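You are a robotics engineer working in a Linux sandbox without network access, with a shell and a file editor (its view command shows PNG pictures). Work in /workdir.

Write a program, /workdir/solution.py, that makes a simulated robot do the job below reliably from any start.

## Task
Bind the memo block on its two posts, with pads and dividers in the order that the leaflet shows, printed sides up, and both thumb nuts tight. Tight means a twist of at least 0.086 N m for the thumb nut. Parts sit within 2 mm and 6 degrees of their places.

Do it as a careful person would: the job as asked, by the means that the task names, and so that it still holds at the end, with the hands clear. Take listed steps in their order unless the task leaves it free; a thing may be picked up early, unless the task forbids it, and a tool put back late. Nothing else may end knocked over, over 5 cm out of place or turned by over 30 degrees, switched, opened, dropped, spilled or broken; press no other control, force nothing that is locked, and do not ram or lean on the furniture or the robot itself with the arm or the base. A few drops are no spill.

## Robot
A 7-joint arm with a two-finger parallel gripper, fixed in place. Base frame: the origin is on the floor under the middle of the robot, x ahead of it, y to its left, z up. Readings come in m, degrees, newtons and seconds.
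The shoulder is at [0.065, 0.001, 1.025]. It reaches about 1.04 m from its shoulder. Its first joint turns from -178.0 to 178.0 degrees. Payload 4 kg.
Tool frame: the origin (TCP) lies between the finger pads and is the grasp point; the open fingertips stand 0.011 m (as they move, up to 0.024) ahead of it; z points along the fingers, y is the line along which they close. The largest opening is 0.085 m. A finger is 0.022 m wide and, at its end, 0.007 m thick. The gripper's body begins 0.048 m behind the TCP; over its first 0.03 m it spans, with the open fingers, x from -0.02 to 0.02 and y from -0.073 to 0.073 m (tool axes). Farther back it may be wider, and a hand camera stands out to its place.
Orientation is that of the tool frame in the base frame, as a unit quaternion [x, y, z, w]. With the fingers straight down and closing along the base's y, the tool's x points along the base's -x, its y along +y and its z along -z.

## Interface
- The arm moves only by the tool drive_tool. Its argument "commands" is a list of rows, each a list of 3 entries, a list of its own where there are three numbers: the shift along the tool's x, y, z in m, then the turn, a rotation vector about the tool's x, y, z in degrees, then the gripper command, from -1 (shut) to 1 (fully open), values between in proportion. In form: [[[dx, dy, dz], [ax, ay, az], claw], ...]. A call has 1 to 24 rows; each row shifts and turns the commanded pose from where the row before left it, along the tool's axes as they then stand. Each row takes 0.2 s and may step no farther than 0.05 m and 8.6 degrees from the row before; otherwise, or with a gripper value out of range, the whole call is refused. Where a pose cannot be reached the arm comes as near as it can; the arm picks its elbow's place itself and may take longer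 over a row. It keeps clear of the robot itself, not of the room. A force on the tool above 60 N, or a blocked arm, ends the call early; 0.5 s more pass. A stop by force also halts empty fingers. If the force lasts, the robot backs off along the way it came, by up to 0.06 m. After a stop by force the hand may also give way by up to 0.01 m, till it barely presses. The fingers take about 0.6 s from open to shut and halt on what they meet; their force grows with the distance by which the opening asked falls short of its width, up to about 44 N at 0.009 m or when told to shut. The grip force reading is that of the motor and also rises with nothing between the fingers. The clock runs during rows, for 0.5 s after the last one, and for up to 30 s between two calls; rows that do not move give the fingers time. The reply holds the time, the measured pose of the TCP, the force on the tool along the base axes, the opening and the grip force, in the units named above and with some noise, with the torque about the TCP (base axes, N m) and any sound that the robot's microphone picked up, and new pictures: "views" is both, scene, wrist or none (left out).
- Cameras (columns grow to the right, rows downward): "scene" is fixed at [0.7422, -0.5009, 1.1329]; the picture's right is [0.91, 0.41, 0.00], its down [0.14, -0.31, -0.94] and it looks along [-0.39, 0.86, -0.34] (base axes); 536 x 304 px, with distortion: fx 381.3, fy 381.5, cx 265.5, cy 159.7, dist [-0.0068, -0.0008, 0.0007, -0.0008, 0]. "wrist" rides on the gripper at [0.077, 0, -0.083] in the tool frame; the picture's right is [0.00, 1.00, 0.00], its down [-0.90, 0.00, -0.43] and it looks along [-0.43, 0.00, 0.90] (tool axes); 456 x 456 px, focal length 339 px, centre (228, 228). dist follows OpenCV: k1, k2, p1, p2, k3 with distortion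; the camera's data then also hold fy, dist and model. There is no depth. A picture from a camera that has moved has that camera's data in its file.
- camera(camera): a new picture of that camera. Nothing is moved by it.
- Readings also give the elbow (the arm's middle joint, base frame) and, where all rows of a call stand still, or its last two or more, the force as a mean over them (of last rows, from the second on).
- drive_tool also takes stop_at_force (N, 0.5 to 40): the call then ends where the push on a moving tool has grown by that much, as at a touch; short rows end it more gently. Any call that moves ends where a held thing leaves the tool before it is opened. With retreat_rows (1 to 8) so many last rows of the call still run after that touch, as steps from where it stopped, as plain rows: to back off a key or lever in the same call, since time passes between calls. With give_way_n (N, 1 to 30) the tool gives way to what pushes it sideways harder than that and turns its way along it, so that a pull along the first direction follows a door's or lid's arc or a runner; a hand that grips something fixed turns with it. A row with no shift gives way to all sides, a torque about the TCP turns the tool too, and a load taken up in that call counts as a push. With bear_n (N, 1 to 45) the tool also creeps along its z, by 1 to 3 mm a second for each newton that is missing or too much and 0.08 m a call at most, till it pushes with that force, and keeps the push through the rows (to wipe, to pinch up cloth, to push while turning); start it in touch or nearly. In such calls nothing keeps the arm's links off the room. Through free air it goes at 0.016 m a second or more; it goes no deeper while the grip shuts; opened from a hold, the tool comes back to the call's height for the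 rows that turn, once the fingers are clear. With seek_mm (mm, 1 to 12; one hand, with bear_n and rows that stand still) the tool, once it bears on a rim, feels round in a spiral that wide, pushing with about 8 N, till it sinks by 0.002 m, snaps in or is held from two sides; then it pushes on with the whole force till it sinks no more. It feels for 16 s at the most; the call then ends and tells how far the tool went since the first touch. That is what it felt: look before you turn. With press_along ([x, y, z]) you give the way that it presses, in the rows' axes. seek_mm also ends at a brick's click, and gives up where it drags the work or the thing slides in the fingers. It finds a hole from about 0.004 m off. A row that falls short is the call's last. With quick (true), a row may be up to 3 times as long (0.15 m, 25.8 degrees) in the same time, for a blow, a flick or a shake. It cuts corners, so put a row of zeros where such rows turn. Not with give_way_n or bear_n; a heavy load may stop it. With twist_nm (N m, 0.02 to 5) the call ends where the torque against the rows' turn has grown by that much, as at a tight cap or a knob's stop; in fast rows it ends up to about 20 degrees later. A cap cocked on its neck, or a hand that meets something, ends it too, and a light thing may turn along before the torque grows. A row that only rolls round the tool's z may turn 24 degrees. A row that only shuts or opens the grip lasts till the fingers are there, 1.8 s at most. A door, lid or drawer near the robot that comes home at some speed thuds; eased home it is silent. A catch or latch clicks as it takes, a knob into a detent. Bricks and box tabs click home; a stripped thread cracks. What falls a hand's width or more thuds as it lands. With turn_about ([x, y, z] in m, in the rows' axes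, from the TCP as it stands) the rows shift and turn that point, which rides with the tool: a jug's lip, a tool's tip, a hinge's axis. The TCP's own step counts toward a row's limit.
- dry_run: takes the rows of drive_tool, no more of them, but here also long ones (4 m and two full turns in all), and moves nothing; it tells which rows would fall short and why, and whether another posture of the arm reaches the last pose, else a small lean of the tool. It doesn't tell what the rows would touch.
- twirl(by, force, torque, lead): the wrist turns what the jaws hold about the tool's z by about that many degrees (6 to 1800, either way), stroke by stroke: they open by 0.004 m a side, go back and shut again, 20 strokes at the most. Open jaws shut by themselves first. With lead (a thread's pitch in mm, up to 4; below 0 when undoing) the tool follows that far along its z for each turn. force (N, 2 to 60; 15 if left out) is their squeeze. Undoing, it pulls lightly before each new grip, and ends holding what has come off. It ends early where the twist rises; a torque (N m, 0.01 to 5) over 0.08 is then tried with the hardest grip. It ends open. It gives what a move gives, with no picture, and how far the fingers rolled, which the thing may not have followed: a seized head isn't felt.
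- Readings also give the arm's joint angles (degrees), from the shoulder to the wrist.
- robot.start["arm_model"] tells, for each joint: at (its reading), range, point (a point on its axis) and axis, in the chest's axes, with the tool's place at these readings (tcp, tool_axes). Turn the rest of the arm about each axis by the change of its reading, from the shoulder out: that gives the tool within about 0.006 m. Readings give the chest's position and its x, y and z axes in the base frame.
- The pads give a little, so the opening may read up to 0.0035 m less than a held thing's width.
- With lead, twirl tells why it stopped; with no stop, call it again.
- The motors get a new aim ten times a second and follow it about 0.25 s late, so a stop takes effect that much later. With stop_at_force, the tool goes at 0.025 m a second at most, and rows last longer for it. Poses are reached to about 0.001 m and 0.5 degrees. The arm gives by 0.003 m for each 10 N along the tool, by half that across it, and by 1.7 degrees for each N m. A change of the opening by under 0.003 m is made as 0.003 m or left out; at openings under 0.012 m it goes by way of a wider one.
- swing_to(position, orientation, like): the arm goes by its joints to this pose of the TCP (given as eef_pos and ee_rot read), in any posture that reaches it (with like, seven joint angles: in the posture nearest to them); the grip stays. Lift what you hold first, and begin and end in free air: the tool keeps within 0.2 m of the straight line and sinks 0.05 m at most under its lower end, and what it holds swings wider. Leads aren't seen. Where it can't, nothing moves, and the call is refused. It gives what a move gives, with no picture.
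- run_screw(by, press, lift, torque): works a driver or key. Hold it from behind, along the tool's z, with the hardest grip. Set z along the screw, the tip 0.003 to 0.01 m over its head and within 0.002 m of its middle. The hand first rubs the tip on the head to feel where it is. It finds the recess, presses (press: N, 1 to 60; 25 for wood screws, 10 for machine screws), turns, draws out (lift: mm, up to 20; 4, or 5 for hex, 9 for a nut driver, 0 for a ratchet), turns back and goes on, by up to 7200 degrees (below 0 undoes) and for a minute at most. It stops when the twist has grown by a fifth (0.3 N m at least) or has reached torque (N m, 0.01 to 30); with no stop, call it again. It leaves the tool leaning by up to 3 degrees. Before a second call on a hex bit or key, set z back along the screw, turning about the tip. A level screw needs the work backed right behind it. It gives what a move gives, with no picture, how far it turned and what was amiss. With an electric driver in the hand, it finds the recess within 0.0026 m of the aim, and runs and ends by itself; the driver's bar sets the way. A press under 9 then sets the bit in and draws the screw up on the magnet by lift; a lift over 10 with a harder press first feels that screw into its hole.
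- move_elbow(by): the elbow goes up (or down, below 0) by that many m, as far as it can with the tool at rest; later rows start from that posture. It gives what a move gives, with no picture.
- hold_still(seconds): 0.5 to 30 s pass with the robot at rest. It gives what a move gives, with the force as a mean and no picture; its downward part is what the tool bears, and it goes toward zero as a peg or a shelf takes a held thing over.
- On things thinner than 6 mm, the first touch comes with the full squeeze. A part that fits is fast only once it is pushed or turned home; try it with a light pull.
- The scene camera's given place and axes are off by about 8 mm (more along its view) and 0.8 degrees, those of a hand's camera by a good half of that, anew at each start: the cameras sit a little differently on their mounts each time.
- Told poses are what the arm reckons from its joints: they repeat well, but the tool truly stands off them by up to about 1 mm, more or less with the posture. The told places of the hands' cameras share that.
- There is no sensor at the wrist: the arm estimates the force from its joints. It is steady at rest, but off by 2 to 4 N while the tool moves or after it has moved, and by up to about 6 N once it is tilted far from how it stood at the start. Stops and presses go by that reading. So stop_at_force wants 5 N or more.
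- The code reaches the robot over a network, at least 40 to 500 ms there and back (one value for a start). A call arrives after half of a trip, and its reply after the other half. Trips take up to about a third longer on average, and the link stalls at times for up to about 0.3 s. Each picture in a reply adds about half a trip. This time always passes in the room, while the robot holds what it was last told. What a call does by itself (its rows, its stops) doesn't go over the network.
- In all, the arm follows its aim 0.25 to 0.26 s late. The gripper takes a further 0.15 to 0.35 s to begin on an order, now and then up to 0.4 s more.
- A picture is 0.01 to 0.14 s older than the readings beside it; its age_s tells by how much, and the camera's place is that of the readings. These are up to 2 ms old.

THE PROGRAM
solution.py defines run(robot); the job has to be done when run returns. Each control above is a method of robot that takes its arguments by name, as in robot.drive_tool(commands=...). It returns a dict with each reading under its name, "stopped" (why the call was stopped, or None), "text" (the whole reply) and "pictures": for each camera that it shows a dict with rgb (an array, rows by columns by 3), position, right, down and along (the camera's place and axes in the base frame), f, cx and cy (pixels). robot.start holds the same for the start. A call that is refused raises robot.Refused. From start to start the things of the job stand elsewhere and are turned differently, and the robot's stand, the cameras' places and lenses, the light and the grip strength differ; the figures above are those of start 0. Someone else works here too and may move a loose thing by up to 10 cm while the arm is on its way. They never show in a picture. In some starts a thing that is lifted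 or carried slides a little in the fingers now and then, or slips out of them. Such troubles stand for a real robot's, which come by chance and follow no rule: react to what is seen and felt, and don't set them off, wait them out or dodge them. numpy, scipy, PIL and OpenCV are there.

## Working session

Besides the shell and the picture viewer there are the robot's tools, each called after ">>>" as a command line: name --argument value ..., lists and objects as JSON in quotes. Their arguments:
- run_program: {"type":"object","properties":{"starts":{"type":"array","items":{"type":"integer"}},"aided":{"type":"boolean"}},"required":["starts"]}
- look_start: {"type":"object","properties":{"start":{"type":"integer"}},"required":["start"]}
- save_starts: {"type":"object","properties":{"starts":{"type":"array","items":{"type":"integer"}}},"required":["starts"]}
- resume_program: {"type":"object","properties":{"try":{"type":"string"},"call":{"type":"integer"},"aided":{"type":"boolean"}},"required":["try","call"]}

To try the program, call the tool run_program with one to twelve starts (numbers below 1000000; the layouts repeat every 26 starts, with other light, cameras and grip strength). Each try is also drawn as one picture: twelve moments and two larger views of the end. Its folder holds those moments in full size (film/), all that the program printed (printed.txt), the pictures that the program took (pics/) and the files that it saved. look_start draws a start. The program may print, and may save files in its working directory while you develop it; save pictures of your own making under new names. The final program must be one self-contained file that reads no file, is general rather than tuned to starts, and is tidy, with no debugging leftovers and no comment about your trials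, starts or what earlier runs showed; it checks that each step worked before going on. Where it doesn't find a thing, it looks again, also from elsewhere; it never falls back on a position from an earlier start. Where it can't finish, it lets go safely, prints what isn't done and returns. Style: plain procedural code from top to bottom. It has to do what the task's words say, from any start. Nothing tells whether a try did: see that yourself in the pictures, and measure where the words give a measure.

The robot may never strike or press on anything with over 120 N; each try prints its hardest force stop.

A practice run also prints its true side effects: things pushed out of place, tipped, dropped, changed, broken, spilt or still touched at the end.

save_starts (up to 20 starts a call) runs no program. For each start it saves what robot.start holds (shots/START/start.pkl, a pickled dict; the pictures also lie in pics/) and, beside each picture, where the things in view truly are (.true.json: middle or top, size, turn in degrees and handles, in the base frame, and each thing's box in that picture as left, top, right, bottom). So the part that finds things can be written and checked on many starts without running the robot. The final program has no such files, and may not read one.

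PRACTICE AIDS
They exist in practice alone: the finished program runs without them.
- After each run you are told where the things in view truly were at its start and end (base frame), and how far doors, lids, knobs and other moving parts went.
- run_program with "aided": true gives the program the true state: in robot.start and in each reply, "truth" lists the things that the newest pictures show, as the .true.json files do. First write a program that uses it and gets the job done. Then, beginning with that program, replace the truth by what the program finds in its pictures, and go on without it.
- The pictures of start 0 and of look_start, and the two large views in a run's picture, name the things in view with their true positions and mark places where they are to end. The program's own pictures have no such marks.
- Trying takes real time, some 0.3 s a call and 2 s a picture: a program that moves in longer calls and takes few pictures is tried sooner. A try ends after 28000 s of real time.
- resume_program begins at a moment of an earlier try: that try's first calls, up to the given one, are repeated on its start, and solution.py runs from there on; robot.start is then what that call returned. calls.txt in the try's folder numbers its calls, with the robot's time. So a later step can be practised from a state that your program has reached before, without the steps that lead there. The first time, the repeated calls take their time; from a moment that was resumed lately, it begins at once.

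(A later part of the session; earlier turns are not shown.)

```bash
cd /workdir && cat src/k_steps.py
```

```text
# ---------------------------------------------------------------- looking around

def look(job):
    """A picture from the hand camera, once the arm has come to rest."""
    drive(job, [job.aim], views='wrist')
    view = make_view(job.reading['pictures']['wrist'], job.reading['finger_gap'])
    view.camera = nudged(view.told, job.mount)
    if job.green is not None:
        label_view(view, job.green)
    return view


def look_at(job, point, distance=0.21):
    goal = viewpoint(job, point, distance)
    if goal is not None:
        travel(job, goal)
    return look(job)


def high_pose(direction, lean, radius=0.46, height=0.48):
    axes = fingers_down(direction, lean)
    return pose(SHOULDER * [1, 1, 0] + radius * toward(direction) + (TABLE_Z + height) * UP - axes @ CAMERA_AT, axes)


def survey(job, directions=(-40, -20, 0, 20, 40), **placing):
    """Pictures of the whole table from high above it."""
    if bearing(job.aim[:3, 3]) > job.bearing:
        directions = directions[::-1]
    views = []
    for direction in directions:
        goal = high_pose(job.bearing + direction, **{'lean': 40, **placing})
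        (move if job.aim[2, 3] > TABLE_Z + 0.3 else travel)(job, goal)
        views.append(look(job))
    return views


def calibrate_at_base(job, pairs):
    """Finds the camera's mount and the table's height exactly, from three views of the base and a touch on its top."""
    middle, views = job.base.pose[:3, 3], []
    for yaw in (-110, 0, 110):
        travel(job, pose(middle + 0.11 * UP, fingers_down(bearing(middle) + yaw)))
        views.append(look(job))
    if not find_base(job, views):
        return False
    top = grid(job.base.half, 0.035).reshape(-1, 3)
    fits = [fit(job.base, job.base.pose, [view], post_boxes(job), (0.02, 0.02, 0.02, 0.003, 0.003, 0.1)) for view in views]
    if min(share for _, share in fits) < 0.6 or np.ptp([T[:3, 3] for T, _ in fits], axis=0).max() > 0.025:
        return False
    pixels = [project(view, apply(T, top)) for view, (T, _) in zip(views, fits)]
    level_pairs = [Record(a=views[i], b=views[i - 1], at_a=pixels[i], at_b=pixels[i - 1]) for i in range(3)]
    axes = fingers_down(bearing(middle) + 30, 14)
    corner = np.array([-0.011, 0, tip_ahead(0.01)])
    on_top = pose(apply(job.base.pose, (0, -0.012, 0)) - axes @ corner, axes)
    travel(job, shifted(on_top, 0.06 * UP), gap=0.012)
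    move(job, shifted(on_top, 0.015 * UP))
    touched = feel_toward(job, shifted(on_top, -0.008 * UP), 5.0) > 2 * MM
    level = apply(job.tool, corner)[2]
    move(job, shifted(on_top, 0.06 * UP))
    if not touched or abs(level - TABLE_Z - BASE_HEIGHT) > 0.006:
        return False
    job.table_z, job.mount = level - BASE_HEIGHT, fit_mount(pairs, level_pairs, level)
    for view in views:
        view.camera = nudged(view.told, job.mount)
    return find_base(job, views)


def take_stock(job):
    """Finds the leaflet, the boards, the base and the loose things, and reads the order. Tells whether that has worked."""
    move(job, shifted(job.aim, max(TABLE_Z + 0.33 - job.aim[2, 3], 0) * UP), gap=FULL_GAP)
    swing(job, high_pose(job.bearing + np.copysign(40, bearing(job.aim[:3, 3]) - job.bearing), 40))
    views = survey(job)
    move(job, high_pose(job.bearing, 64, radius=0.42))
    views.append(look(job))
    swing(job, high_pose(job.bearing, 20))
    job.green, pairs = table_colour(views[:5]), shared_spots(views)
    job.mount = fit_mount(pairs)
    for view in views:
        view.camera = nudged(view.told, job.mount)
        label_view(view, job.green)
    if not find_leaflet(job, views, pairs):
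        return False
    map_table(job, views[:5])
    if not (find_base(job, views[:5]) and calibrate_at_base(job, pairs)):
        return False
    for view in views:
        view.camera = nudged(view.told, job.mount)
    find_leaflet(job, views, pairs)
    map_table(job, views[:5])
    refresh(job, views[:5])
    job.order = read_order(job, views[5]) + ['cover', 'strip']
    return True


def look_for(job, thing):
    """Looks for a thing that has gone from its place: near there, on the memo block, and then all over the table."""
    if thing.last_seen is not None:
        refresh(job, [look_at(job, np.array([*thing.last_seen[:2], job.table_z]), 0.33)])
    if thing.pose is None:
        view = look_at(job, job.base.pose[:3, 3], 0.26)
        for height in np.linspace(stack_height(job), POST_TOP, 3) + thing.thick:
            if thing.pose is None:
                thing.pose = job.base.pose @ pose((0, 0, height))
                refresh(job, [view])
    if thing.pose is None:
        refresh(job, survey(job))
    if thing.pose is None:
        refresh(job, survey(job, (-52, -30, -10, 10, 30, 52), lean=30, radius=0.53, height=0.44))
    return thing.pose is not None


def held_box(job, view):
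    """Boxes around what the hand holds."""
    if job.held is None:
        return []
    (x, y), tab, T = job.held.half + 1.5 * MM, job.held.tab, view.tool @ job.grip
    boxes = [corners_of((-x, -y, -job.held.thick), (x, y, 0))]
    if tab is not None:
        boxes.append(corners_of((tab - 0.014, -y - 0.008, -job.held.thick), (tab + 0.014, -y, 0)))
    return [apply(T, box) for box in boxes]


def look_for_base(job):
    """Looks for the base, which isn't where it was, from higher up and to both sides of what the hand holds."""
    for distance, aside in ((0.3, 0.09), (0.3, -0.09), (0.42, 0.16), (0.42, -0.16)):
        middle = job.base.pose[:3, 3]
        view = look_at(job, middle + aside * toward(bearing(middle) + 90), distance)
        if find_base(job, [view], held_box(job, view)):
            return True
    return False


# ---------------------------------------------------------------- picking up and setting down

def refit_held(job, view, fresh=False):
    """Fits the held thing in the fingers. Tells how far it has shifted there, or None if it isn't seen."""
    thing, expected = job.held, view.tool @ job.grip
    slack = (0.02, 0.02, 0.002, 0.002, 0.002, 0.001) if thing.name == 'nut' else IN_FINGERS
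    ends = [(-POST_X, 0, 0), (POST_X, 0, 0)] if len(thing.holes) else [(0, 0, 0)]
    start = right_way_round(thing, expected, [view], None) if fresh and thing.name != 'strip' else expected
    before = fit(thing, start, [view], None, FIXED, 0)[1]
    T, share = max((fit(thing, start, [view], None, slack, miss) for miss in (0.002, 0.005, 0.012)), key=lambda entry: entry[1])
    if max(share, before) < 0.5:
        return None
    if fresh or share > before + 0.04:
        job.grip = inverse(view.tool) @ T
    job.dbg = before, share
    return np.linalg.norm(apply(view.tool @ job.grip, ends) - apply(start, ends), axis=1).max()


def let_go(job):
    """Opens the fingers, lifts the hand clear, and counts what it held as loose again."""
    thing, place = job.held, job.tool @ job.grip
    kept = holding(job)
    set_gap(job, 2 * thing.half[1] + OPEN_BY)
    job.held, thing.pose, thing.last_seen = None, place if kept else None, place[:3, 3]
    job.loose = sorted([*job.loose, thing], key=lambda other: (other.name == 'nut', other.name == 'strip'))
    move(job, shifted(job.aim, 0.012 * UP), shifted(job.aim, max(0.035, job.base.pose[2, 3] + 0.035 - job.aim[2, 3]) * UP), step=0.015)


def set_down(job):
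    """Lays the held thing on a free place."""
    goal = parking_pose(job, job.held) if holding(job) else None
    if goal is not None and travel(job, shifted(goal, 0.025 * UP)) and holding(job):
        refit_held(job, look(job))
        room = least_room(job, slabs_of(job), [job.aim], load_points(job))
        feel_toward(job, shifted(job.aim, -(room - 1.5 * MM) * UP))
    elif holding(job):
        feel_toward(job, shifted(job.aim, -least_room(job, slabs_of(job), [job.aim], load_points(job)) * UP))
    let_go(job)


def clear_away(job, things, depth):
    for other in things[:1]:
        if depth < 3 and pick_up(job, other, False, depth + 1):
            set_down(job)


def pick_up(job, thing, to_bind, depth=0):
    """One try at taking the thing; it may instead have to be looked for, or another thing be moved out of its way."""
    if thing.pose is None and not look_for(job, thing):
        return False
    before = thing.pose
    views = [look_at(job, before[:3, 3])]
    refresh(job, views)
    if thing.pose is None or np.linalg.norm(thing.pose[:3, 3] - before[:3, 3]) > 0.03:
        return False
    above = lying_on(job, thing, views)
    plan = None if above else best_grasp(job, thing, to_bind)
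    if plan is None:
        beside = [other for other in job.loose if not above and other is not thing and other.pose is not None
                  and np.linalg.norm(other.pose[:3, 3] - thing.pose[:3, 3]) < 0.14 and plan_grasps(job, thing, [other])]
        clear_away(job, above + beside, depth)
        if not above + beside:
            drag_nearer(job, thing)
        return False

    width, before = 2 * thing.half[1], thing.pose
    if not travel(job, shifted(plan.tool, 0.03 * before[:3, 2]), gap=width + OPEN_BY):
        return False
    views.append(look(job))
    refresh(job, views[1:])
    if thing.pose is None or np.linalg.norm(thing.pose[:2, 3] - before[:2, 3]) > 0.004:
        return False
    hidden = look_alikes(job, thing)
    T = fit(thing, thing.pose, views, hidden, FREE if thing.name == 'nut' else slack_for(thing, FREE), 0.003)[0]
    if thing.name == 'nut' and angle_between(T[:3, 2], UP) < 7:
        T = fit(thing, pose(T[:3, 3]), views, hidden, UPRIGHT, 0.003)[0]
    thing.pose = laid_flat(job, thing, T, views, hidden)
    plan = best_grasp(job, thing, to_bind)
    if plan is None or lying_on(job, thing, views):
        return False
    up = thing.pose[:3, 2]
    if not travel(job, shifted(plan.tool, 0.03 * up)):
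        return False
    settle_at(job, shifted(plan.tool, (plan.depth + 0.004) * up), 0.5 * MM)
    bias = job.aim[:3, 3] - job.tool[:3, 3]
    short = feel_toward(job, shifted(plan.tool, bias - min(len(thing.failed), 2) * 0.5 * MM * up))
    job.held, job.grip, job.direct = thing, inverse(job.tool) @ thing.pose, plan.direct
    job.loose = [other for other in job.loose if other is not thing]
    if short < plan.depth - MM:
        set_gap(job, width - SQUEEZE_BY)
        if holding(job):
            on_base = over_base(job, thing.pose) and thing.pose[2, 3] > job.base.pose[2, 3]
            lift = job.base.pose[2, 3] + POST_TOP + 0.015 - thing.pose[2, 3] if on_base else 0.0
            move(job, shifted(job.aim, 0.008 * up), shifted(job.aim, 0.008 * up + max(lift, 0.024) * UP), step=0.008)
    if holding(job) and refit_held(job, look(job), fresh=True) is not None and holding(job):
        return True
    thing.failed.append((plan.spin, plan.shift))
    set_down(job)
    return False


def drag_nearer(job, thing):
    print('no grasp', thing.name)


# ---------------------------------------------------------------- binding

def hover_over_posts(job):
    """Brings the held thing to just above its posts, after a look at the base from beside it."""
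    thing = job.held
    for _ in range(4):
        goal = placing_pose(job, thing, job.grip)
        if goal is None:
            return False
        middle, across = job.base.pose[:3, 3], unit(goal[:3, 1] * (1, 1, 0))
        sight = aimed_at(middle + stack_height(job) * UP, goal[:3, :3], 0.21)[:3, 3]
        sides = [pose(sight + side * (thing.half[1] * 1.7 + 0.04) * across, goal[:3, :3]) for side in (-1, 1)]
        slabs, points = slabs_of(job, coarse=True), load_points(job)
        sides.sort(key=lambda T: (not (reachable(T) and least_room(job, slabs, [T], points) > 0.008), -T[:3, 3] @ job.base.pose[:3, 1]))
        if not (travel(job, sides[0]) and holding(job)):
            return False
        view = look(job)
        if refit_held(job, view) is None:
            return False
        if not refit_base(job, view, held_box(job, view)):
            if not (find_base(job, [view], held_box(job, view)) or look_for_base(job)):
                return False
            continue
        for _ in range(3):
            goal = placing_pose(job, thing, job.grip)
            if goal is None or not (move(job, shifted(goal, 0.004 * UP)) and holding(job)):
                return False
            settle_at(job, goal)
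            slid = refit_held(job, look(job))
            if slid is None or not holding(job):
                return False
            if slid < 0.7 * MM:
                return True
    return False


def is_seated(job, part):
    """Looks at a part that has been let go on the posts. Tells whether its holes are on them, and how far it sits too high."""
    view = look_at(job, job.base.pose[:3, 3] + stack_height(job) * UP, 0.19)
    T, share = fit(job.base, job.base.pose, [view], [box_of(part, seat_of(job, part)), *stack_boxes(job)], LEVEL, 0.004)
    job.base.pose = T if share > 0.5 else job.base.pose
    seat = seat_of(job, part)
    starts = [seat, shifted(seat, 0.006 * UP), seat @ pose((0, 0.001, 0.006), turn('x', 12))]
    fits = [fit(part, T, [view], post_boxes(job), slack_for(part, FREE), with_bores=False) for T in starts]
    part.pose, share = max(fits, key=lambda entry: entry[1])
    off = apply(part.pose, part.holes) - apply(seat, part.holes)
    shows = face_share(part, part.pose, [view], part.colours + part.shades, post_boxes(job))
    on_posts = share > 0.5 and shows > 0.4 and np.linalg.norm(off[:, :2], axis=1).max() < 2.5 * MM
    part.off = off
    return on_posts, off[:, 2].max()


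def press_down(job, part):
    """Presses a part that hangs on the posts down onto the stack, with the shut fingers between the posts."""
    spot = apply(job.base.pose, (0, POST_Y, stack_height(job) + part.thick))
    yaws = heading(job.base.pose[:3, 0]) + np.array([-90, 90])
    goal = pose(spot + tip_ahead(0) * UP, fingers_down(min(yaws, key=lambda yaw: abs(wrap(yaw - bearing(spot))))))
    above = shifted(goal, (POST_TOP - stack_height(job) + 0.012) * UP)
    travel(job, above, gap=0.012)
    feel_toward(job, shifted(goal, -MM * UP), 10.0)
    move(job, above, step=0.02)


def thread_on(job):
    """Lowers the held part over both posts and lets it go. Tells whether it then lies on the stack."""
    part = job.held
    for _ in range(3):
        if not hover_over_posts(job):
            break
        hover, seat = job.aim, seat_of(job, part)
        lowest = apply(job.tool, load_points(job))[:, 2].min()
        down = lowest - (seat[2, 3] - part.thick) - MM
        entered = feel_toward(job, shifted(hover, -min(HOVER + 0.005, down) * UP), 8.0) < 1.2 * MM
        slid = refit_held(job, look(job))
        if entered and slid is not None and slid < 2 * MM:
            move(job, shifted(hover, -down * UP), step=0.005, stop_at_force=14.0)
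            let_go(job)
            on_posts, too_high = is_seated(job, part)
            if on_posts and too_high > 2.5 * MM:
                press_down(job, part)
                on_posts, too_high = is_seated(job, part)
            return on_posts and too_high < 4 * MM
        move(job, shifted(hover, 0.01 * UP), step=0.01)
    set_down(job)
    return False


def screw_on(job):
    """Sets the held nut on the free post and turns it down tight. Tells whether it is tight and sits on the strip."""
    nut = job.held
    if not hover_over_posts(job):
        set_down(job)
        return False
    hover = job.aim
    if feel_toward(job, shifted(hover, -(HOVER + 0.005) * UP)) > 0.004:
        follow(job, [job.aim] * 2, bear_n=8.0, seek_mm=4.0)
    tight = False
    for _ in range(6):
        note(job, job.robot.twirl(by=1800, force=15, torque=NUT_TWIST, lead=THREAD_LEAD))
        tight = 'torque' in (job.reading['stopped'] or '')
        if job.reading['stopped']:
            break
    job.held, job.gap = None, job.reading['finger_gap']
    move(job, shifted(job.aim, 0.04 * UP), step=0.01)
    seat = seat_of(job, nut)
    view = look_at(job, seat[:3, 3], 0.17)
    T, share = fit(nut, seat, [view], (), (0.003, 0.003, 0.003, 1e-4, 1e-4, 1e-4), 0.003)
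    return tight


def bind(job, thing):
    """Puts one part or nut on, with as many tries as it takes within reason."""
    for _ in range(14):
        if not pick_up(job, thing, True):
            continue
        if not job.direct:
            set_down(job)
        elif thing.name == 'nut':
            if screw_on(job):
                job.nuts_on.append(next(x for x in (-POST_X, POST_X) if x not in job.nuts_on))
                return True
        elif thread_on(job):
            job.loose = [other for other in job.loose if other is not thing]
            job.stack.append(thing)
            return True
    return False


def run(robot):
    parts, nuts = make_parts(), [make_nut(), make_nut()]
    job = Record(robot=robot, gap=FULL_GAP, mount=np.zeros(6), green=None, table_z=TABLE_Z, held=None, stack=[], nuts_on=[],
                 loose=[*parts.values(), *nuts], bearing=table_bearing(robot.start['pictures']['scene']),
                 leaflet=make_thing('leaflet', ['white', 'grey'], (0.42, 0.3, 0.001)),
                 base=make_thing('base', ['grey', 'white', 'cream'], (0.14, 0.074, BASE_HEIGHT)))
    note(job, robot.start)
    if not any(take_stock(job) for _ in range(3)):
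        print('Not done: the leaflet or the base was not found.')
        return
    things = [parts[name] for name in job.order] + nuts
    for done, thing in enumerate(things):
        if not bind(job, thing):
            print('Not done:', ', '.join(rest.name for rest in things[done:]))
            break
    travel(job, high_pose(job.bearing, 20), gap=FULL_GAP)
```

```bash
cd /workdir && cat src/e_cam.py src/f_shapes.py src/g_see.py src/h_find.py
```

```text
# ---------------------------------------------------------------- pictures

def make_view(picture, gap):
    """A picture with the told place of its camera and a mask of what the fingers leave free."""
    axes = Rotation.from_matrix(np.c_[picture['right'], picture['down'], picture['along']]).as_matrix()
    told = pose(picture['position'], axes)
    view = Record(rgb=np.asarray(picture['rgb'], np.float32), told=told, camera=told, f=picture['f'],
                  centre=np.array([picture['cx'], picture['cy']]) - 0.5)
    view.tool = told @ inverse(pose(CAMERA_AT, CAMERA_AXES))
    view.gap = gap
    return view


def project(view, points):
    local = apply(inverse(view.camera), points)
    return view.centre + view.f * local[..., :2] / np.maximum(local[..., 2:], 0.005)


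def rays(camera, view, pixels):
    return unit(np.c_[(pixels - view.centre) / view.f, np.ones(len(pixels))] @ camera[:3, :3].T)


def sample(image, pixels):
    """The image's values at the pixels, which form an array of rows by columns by 2; zero outside."""
    return cv2.remap(image, pixels.astype(np.float32), None, cv2.INTER_LINEAR)


def crossing(pair, mount):
    """For spots that two views share: by how much their rays miss each other, and where they cross."""
    A, B = nudged(pair.a.told, mount), nudged(pair.b.told, mount)
    ray_a, ray_b = rays(A, pair.a, pair.at_a), rays(B, pair.b, pair.at_b)
    normal, baseline = np.cross(ray_a, ray_b), B[:3, 3] - A[:3, 3]
    size = np.linalg.norm(normal, axis=1) + 1e-9
    depth = np.sum(np.cross(baseline, ray_b) * normal, axis=1) / size ** 2
    return normal @ baseline / size, A[:3, 3] + depth[:, None] * ray_a


def shared_spots(views):
    """Matches small features between all pairs of views."""
    sift = cv2.SIFT_create(contrastThreshold=0.015)
    spots, pairs = [], []
    for view in views:
        grey = cv2.cvtColor(view.rgb.astype(np.uint8), cv2.COLOR_RGB2GRAY)
        points, looks = sift.detectAndCompute(grey, cv2.erode(clear_of(view, ()), np.ones((15, 15))).astype(np.uint8))
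        at = np.array([point.pt for point in points]) - 0.25
        for other, other_at, other_looks in spots:
            found = [m for m, second in cv2.BFMatcher().knnMatch(looks, other_looks, 2) if m.distance < 0.7 * second.distance]
            pair = Record(a=view, b=other, at_a=at[[m.queryIdx for m in found]], at_b=other_at[[m.trainIdx for m in found]])
            miss, places = crossing(pair, np.zeros(6))
            good = (abs(miss) < 0.02) & (abs(places[:, 2] - TABLE_Z - 0.13) < 0.17)
            good &= np.linalg.norm(places - view.told[:3, 3], axis=1) > 0.12
            pair.at_a, pair.at_b = pair.at_a[good], pair.at_b[good]
            pairs.append(pair)
        spots.append((view, at, looks))
    return [pair for pair in pairs if len(pair.at_a) > 3]


def fit_mount(pairs, level_pairs=(), level=0.0):
    """How the hand camera sits off its told place, as a shift and a turn in its own axes.
    The spots of the level pairs are known to lie at that height."""
    def misses(mount):
        heights = [crossing(pair, mount)[1][:, 2] - level for pair in level_pairs]
        apart = [crossing(pair, mount)[0] for pair in [*pairs, *level_pairs]]
        return np.concatenate(apart + heights + [mount[:3] / 20, mount[3:] / 40]) / MM

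    mount = np.zeros(6)
    for tolerance in (4.0, 1.0, 0.3):
        mount = least_squares(misses, mount, loss='cauchy', f_scale=tolerance, x_scale=0.01).x
    return mount


# ---------------------------------------------------------------- the things of the job

def straight_rim(start, end, spacing):
    """Points along an edge that has the thing on its left, and their outward normals."""
    start, end = np.array([*start, 0.0]), np.array([*end, 0.0])
    count = max(2, int(np.linalg.norm(end - start) / spacing))
    points = start + np.linspace(0, 1, count + 2)[1:-1, None] * (end - start)
    return np.c_[points, np.tile(unit(np.cross(end - start, UP)), (count, 1))]


def round_rim(middle, radius, count, outward):
    spokes = np.array([toward(a) for a in np.arange(count) * 360 / count])
    return np.c_[np.array([*middle, 0.0]) + radius * spokes, spokes * outward]


def make_thing(name, colours, size, holes=(), bore=0.0031, tab=None):
    """A flat thing. Its pose is that of the middle of its top face; x is its length, and holes lie toward +y."""
    x, y = size[0] / 2, size[1] / 2
    bulge = [] if tab is None else [(tab - 0.012, -y), (tab - 0.012, -y - 0.008), (tab + 0.012, -y - 0.008), (tab + 0.012, -y)]
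    corners = [(-x, -y), *bulge, (x, -y), (x, y), (-x, y)]
    rim = [straight_rim(a, b, x / 20) for a, b in zip(corners, corners[1:] + corners[:1])]
    if name == 'nut':
        rim = [round_rim((0, 0), x - 0.5 * MM, 48, 1)]
    shades = PALE if name in ('white', 'cover', 'strip', 'nut') else ()
    return Record(name=name, colours=[LABELS.index(c) for c in colours], shades=[LABELS.index(c) for c in shades],
                  half=np.array([x, y]), thick=size[2], tab=tab, holes=np.array([(*h, 0.0) for h in holes]), rim=np.vstack(rim),
                  bores=np.vstack([np.zeros((0, 6))] + [round_rim(h, bore, 16, -1) for h in holes]),
                  pose=None, last_seen=None, failed=[])


def make_parts():
    """The flat parts that go on the posts, by name."""
    holes = [(-POST_X, HOLE_Y), (POST_X, HOLE_Y)]
    parts = [make_thing(colour, [colour] + ['brass'] * (colour == 'yellow'), (0.12, 0.052, 0.004), holes) for colour in PADS]
    parts += [make_thing(colour, [colour], (0.12, 0.052, 0.002), holes, tab=tab) for colour, tab in TAB_MIDDLES.items()]
    parts += [make_thing('cover', ['cream'], (0.12, 0.052, 0.0024), holes),
              make_thing('strip', BRASSY, (0.112, 0.014, 0.002), [(-POST_X, 0), (POST_X, 0)], bore=0.0033)]
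    return {part.name: part for part in parts}


def make_nut():
    return make_thing('nut', (*BRASSY, 'cream', 'white', 'orange'), (0.022, 0.022, 0.013))


def grid(half, spacing):
    """Points that fill a rectangle about the origin, as rows by columns by 3."""
    x, y = (np.linspace(-h, h, 2 * int(round(h / spacing)) + 1) for h in half)
    return np.dstack([*np.meshgrid(x, y), np.zeros((len(y), len(x)))])


def corners_of(low, high):
    return np.array([(x, y, z) for x in (low[0], high[0]) for y in (low[1], high[1]) for z in (low[2], high[2])])


def box_of(thing, T):
    below = thing.half + [0, 0.008 * (thing.tab is not None)]
    return apply(T, corners_of([*-below, -thing.thick], [*thing.half, 0]))


def finger_boxes(gap):
    """The corners of the boxes that hold the fingers, in the tool's axes."""
    tip, inner = tip_ahead(gap), gap / 2
    boxes = [corners_of((-0.011, inner, tip - 0.038), (0.011, inner + 0.007, tip)),
             corners_of((-0.011, inner + 0.007, tip - 0.045), (0.011, inner + 0.018, tip - 0.014)),
             corners_of((-0.018, inner, tip - 0.075), (0.018, inner + 0.028, tip - 0.044))]
    return boxes + [box * [1, -1, 1] for box in boxes]


# ---------------------------------------------------------------- colours

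def log_colours(view):
    levels = np.log(cv2.GaussianBlur(view.rgb, (0, 0), 0.7) + 6)
    return np.dstack([levels[..., 0] - levels[..., 1], levels[..., 2] - levels[..., 1], levels[..., 1]])


def table_colour(views):
    """The green of the table in this light: the commonest greenish colour of the views."""
    pixels = np.vstack([log_colours(view)[::4, ::4].reshape(-1, 3) for view in views])
    pixels = pixels[(pixels[:, 0] < -0.04) & (pixels[:, 1] < -0.04) & (pixels[:, 2] > 4.0)]
    colour = np.median(pixels, axis=0)
    return np.median(pixels[np.linalg.norm(pixels[:, :2] - colour[:2], axis=1) < 0.06], axis=0)


def label_view(view, table):
    """Gives each pixel its odds of showing each colour."""
    red, blue, level = np.moveaxis(log_colours(view) - table.astype(np.float32), 2, 0)
    spread = 0.036 + 0.02 * np.clip(-level, 0, 2)
    odds = []
    for name, shades in COLOURS.items():
        reds, blues, levels = np.array(shades).T
        off = np.hypot(red - np.interp(level, levels, reds), blue - np.interp(level, levels, blues))
        off = off / spread / (1 + 1.2 * np.hypot(reds[2] - 0.1, blues[2] - 0.05) * (name not in ('green', 'blue')))
        beyond = (level - np.clip(level, levels[0], levels[-1])) / 0.12
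        odds.append(((1 + (off ** 2 + beyond ** 2) / 6) ** -4).astype(np.float32))
    odds = np.array(odds) / (np.sum(odds, axis=0) + 0.004)
    brightest = np.maximum(cv2.blur(view.rgb, (5, 5)).max(axis=(0, 1)), 225)
    glare = np.clip((np.sort(view.rgb - brightest, axis=2)[..., 1] + 12) / 8, 0, 1) * np.clip((view.rgb.min(axis=2) - 180) / 30, 0, 1)
    view.odds = np.round(np.concatenate([odds, glare[None]]) * 255).astype(np.uint8)


def odds_of(view, colours):
    return np.minimum(view.odds[colours].sum(axis=0, dtype=np.float32) / 255, 1)


def clear_of(view, boxes):
    """A mask of the pixels that neither the fingers nor these boxes hide. With None for the boxes, nothing is hidden."""
    mask = np.ones(view.rgb.shape[:2], np.uint8)
    for box in [] if boxes is None else [*(apply(view.tool, b) for b in finger_boxes(view.gap)), *boxes]:
        depths = apply(inverse(view.camera), box)[:, 2] - 0.01
        cuts = [a + (b - a) * p / (p - q) for a, p in zip(box, depths) for b, q in zip(box, depths) if p > 0 > q]
        front = np.array([*box[depths > 0], *cuts])
        if len(front) > 2:
            cv2.fillConvexPoly(mask, cv2.convexHull(np.round(project(view, front)).astype(np.int32)), 0)
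    return mask.astype(np.float32)


# ---------------------------------------------------------------- finding things in pictures

def mosaic(views, points, layers, hiders=()):
    """What the views show at these points: the mean of each layer (a picture made from a view), and where any view reaches."""
    sums, weights = np.zeros((len(layers), *points.shape[:2]), np.float32), np.zeros(points.shape[:2], np.float32)
    for view in views:
        pixels = project(view, points)
        weight = sample(clear_of(view, hiders), pixels)
        for total, layer in zip(sums, layers):
            total += weight * sample(layer(view), pixels)
        weights += weight
    return (*(sums / np.maximum(weights, 1e-3)), weights > 0.5)


def stencils(thing, yaw, step, margin):
    """The thing's face and a band around it, as they lie at this yaw."""
    points = grid([np.ceil((np.hypot(*thing.half) + margin) / step) * step] * 2, step) @ turn('z', yaw)
    outside = (abs(points[..., :2]) - thing.half).max(axis=2)
    if thing.name == 'nut':
        outside = np.linalg.norm(points, axis=2) - thing.half[0]
    face, band = outside < -step / 4, (outside > step) & (outside < margin)
    return (face / face.sum()).astype(np.float32), (band / band.sum()).astype(np.float32)


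def search(thing, points, face_score, band_score, yaws=None):
    """Slides the thing's outline over a mosaic of points; gives the best score and its pose."""
    step = points[0, 1, 0] - points[0, 0, 0]
    if yaws is None:
        yaws = [0] if thing.name == 'nut' else np.arange(0, 180, min(5, np.degrees(3 * step / thing.half[0])))
    found = []
    for yaw in yaws:
        face, band = stencils(thing, yaw, step, max(0.009, 4 * step))
        score = (cv2.filter2D(face_score, -1, face, borderType=cv2.BORDER_CONSTANT)
                 + cv2.filter2D(band_score, -1, band, borderType=cv2.BORDER_CONSTANT))
        at = np.unravel_index(np.argmax(score), score.shape)
        found.append((float(score[at]), pose(points[at], turn('z', yaw))))
    return max(found, key=lambda entry: entry[0])


def edge_matches(thing, T, view, own, clear, reach, with_bores):
    """Looks across the thing's outline for the nearest edges at which its colour ends."""
    rim = np.vstack([thing.rim, thing.bores]) if with_bores else thing.rim
    points, normals = rim[:, :3].copy(), rim[:, 3:]
    side_shows = np.sum(normals * (apply(inverse(T), view.camera[:3, 3]) - points), axis=1) > 0
    top = project(view, apply(T, points))
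    points[side_shows, 2] -= thing.thick * (thing.name != 'nut')
    pixels = project(view, apply(T, points))
    along = unit(project(view, apply(T, points + np.cross(UP, normals) * MM)) - pixels)
    across = along[:, ::-1] * [-1, 1]
    offsets = np.arange(-reach - 3, reach + 3.1, 0.5)
    lines = pixels[:, None] + offsets[:, None] * across[:, None]
    colours = sum(sample(view.rgb, lines + k * along[:, None]) for k in (-1, 0, 1)) / 3
    slope = np.linalg.norm(colours[:, 2:] - colours[:, :-2], axis=2)
    slope = np.pad(slope, ((0, 0), (1, 1)), mode='edge')
    inside = sample(own, lines)
    inner, outer = (inside[:, :-12] + inside[:, 2:-10]) / 2, np.minimum(inside[:, 12:], inside[:, 10:-2])
    peak = (slope[:, 6:-6] >= slope[:, 5:-7]) & (slope[:, 6:-6] >= slope[:, 7:-5])
    score = peak * slope[:, 6:-6] * (0.1 + inner) * (1.25 - outer) / (1 + (offsets[6:-6] / reach) ** 2)
    rows, at = np.arange(len(points)), np.argmax(score, axis=1)
    before, middle, after = (slope[rows, at + 6 + k] for k in (-1, 0, 1))
    offset = offsets[at + 6] + 0.25 * (before - after) / np.minimum(before - 2 * middle + after, -1e-6)
    visible = sample(clear, lines[:, [0, len(offsets) // 2, -1]]).min(axis=1) > 0.99
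    good = visible & (score[rows, at] > 3) & (inner[rows, at] > 0.2)
    side = np.abs(np.sum((pixels - top) * across, axis=1))
    weight = np.minimum(score[rows, at] / 12, 1) / (1 + np.minimum(side, 2))
    target = np.sum(pixels * across, axis=1) + offset
    return Record(view=view, points=points[good], across=across[good], target=target[good], weight=weight[good],
                  visible=visible.sum())


def fit(thing, T, views, hiders=(), slack=FREE, first_miss=0.008, with_bores=True):
    """Moves a pose till the thing's outline lies on the edges in the views; slack is how far it may be off, in its own axes.
    Gives the pose and the share of the outline in sight that lies on edges."""
    looks = [(view, np.maximum(odds_of(view, thing.colours), 0.4 * odds_of(view, thing.shades)), clear_of(view, hiders)) for view in views]
    step, share = np.zeros(6), 0.0
    for miss in (first_miss, first_miss / 2, first_miss / 4, 0, 0):
        matches = []
        for view, own, clear in looks:
            reach = np.clip(round(miss * view.f / np.linalg.norm(view.camera[:3, 3] - T[:3, 3])), 2, 30)
            matches.append(edge_matches(thing, nudged(T, step), view, own, clear, reach, with_bores and miss < 0.003))

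        def errors(step):
            moved = nudged(T, step)
            return [np.sum(project(m.view, apply(moved, m.points)) * m.across, axis=1) - m.target for m in matches]

        weights = np.concatenate([m.weight for m in matches])
        if len(weights) < 8:
            return T, 0.0
        for _ in range(4):
            error = np.concatenate(errors(step))
            slopes = np.array([np.concatenate(errors(step + d)) - error for d in np.eye(6) * 1e-5]).T / 1e-5
            trust = weights ** 2 / (1 + (error / (0.5 + 250 * miss)) ** 2)
            prior = np.diag(1 / np.square(slack))
            step = step - np.linalg.solve(slopes.T @ (trust[:, None] * slopes) + prior, slopes.T @ (trust * error) + prior @ step)
        share = np.sum(abs(np.concatenate(errors(step))) < 1.2) / max(sum(m.visible for m in matches), len(thing.rim) / 3)
    return nudged(T, step), float(share)


def half_turned(T):
    return T @ pose(np.zeros(3), turn('z', 180))


def hole_evidence(thing, T, views, hiders=()):
    """How clearly the holes, and the tab if there is one, show where this pose has them."""
    spots = np.array([np.vstack([hole + round_rim((0, 0), radius, 12, 1)[:, :3] for radius in (0.001, 0.006)]) for hole in thing.holes])
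    level, own, seen = mosaic(views, apply(T, spots), [lambda v: np.log(v.rgb.sum(axis=2) + 20),
                                                       lambda v: odds_of(v, thing.colours + thing.shades)], hiders)
    contrast = np.abs(np.median(level[:, 12:], axis=1) - level[:, :12].mean(axis=1)).clip(0, 0.4)
    evidence = np.sum(contrast * own[:, 12:].mean(axis=1) * seen.all(axis=1))
    if thing.tab is not None:
        tab = grid((0.009, 0.002), 0.002) + [thing.tab, -thing.half[1] - 0.005, 0]
        evidence += 0.4 * mosaic(views, apply(T, tab), [lambda v: odds_of(v, thing.colours)], hiders)[0].mean()
    return evidence


def face_share(thing, T, views, colours, hiders=()):
    """The share of the thing's face in sight that has these colours."""
    shows, seen = mosaic(views, apply(T, grid(thing.half * 0.72, thing.half[1] / 5)), [lambda v: odds_of(v, colours)], hiders)
    return float(shows[seen].mean()) if seen.mean() > 0.3 else 0.0


def post_scores(view, tip, shifts, length, clear):
    """How well the outline of a post lies on edges in the view, for each shift from the pose of its tip."""
    away = heading(apply(inverse(tip), view.camera[:3, 3])) + 180
    spots = [(0.0017, 0, angle) for angle in range(0, 360, 45)] + [(0.0025, 0.001, away + angle) for angle in range(-80, 81, 10)]
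    spots += [(0.0025, down, away + angle) for angle in (-90, 90) for down in np.linspace(0.001, length - 0.001, 10)]
    normals = np.array([toward(angle) for _, _, angle in spots])
    points = np.array([radius * toward(angle) - down * UP for radius, down, angle in spots])
    along = unit(project(view, apply(tip, points + np.cross(UP, normals) * MM)) - project(view, apply(tip, points)))
    pixels, across = project(view, apply(tip, points + shifts.reshape(-1, 1, 3))), 0.7 * along[:, ::-1] * [-1, 1]
    slope = np.linalg.norm(sample(view.rgb, pixels + across) - sample(view.rgb, pixels - across), axis=2)
    return np.mean(np.sqrt(slope) * sample(clear, pixels), axis=1).reshape(shifts.shape[:2])
```

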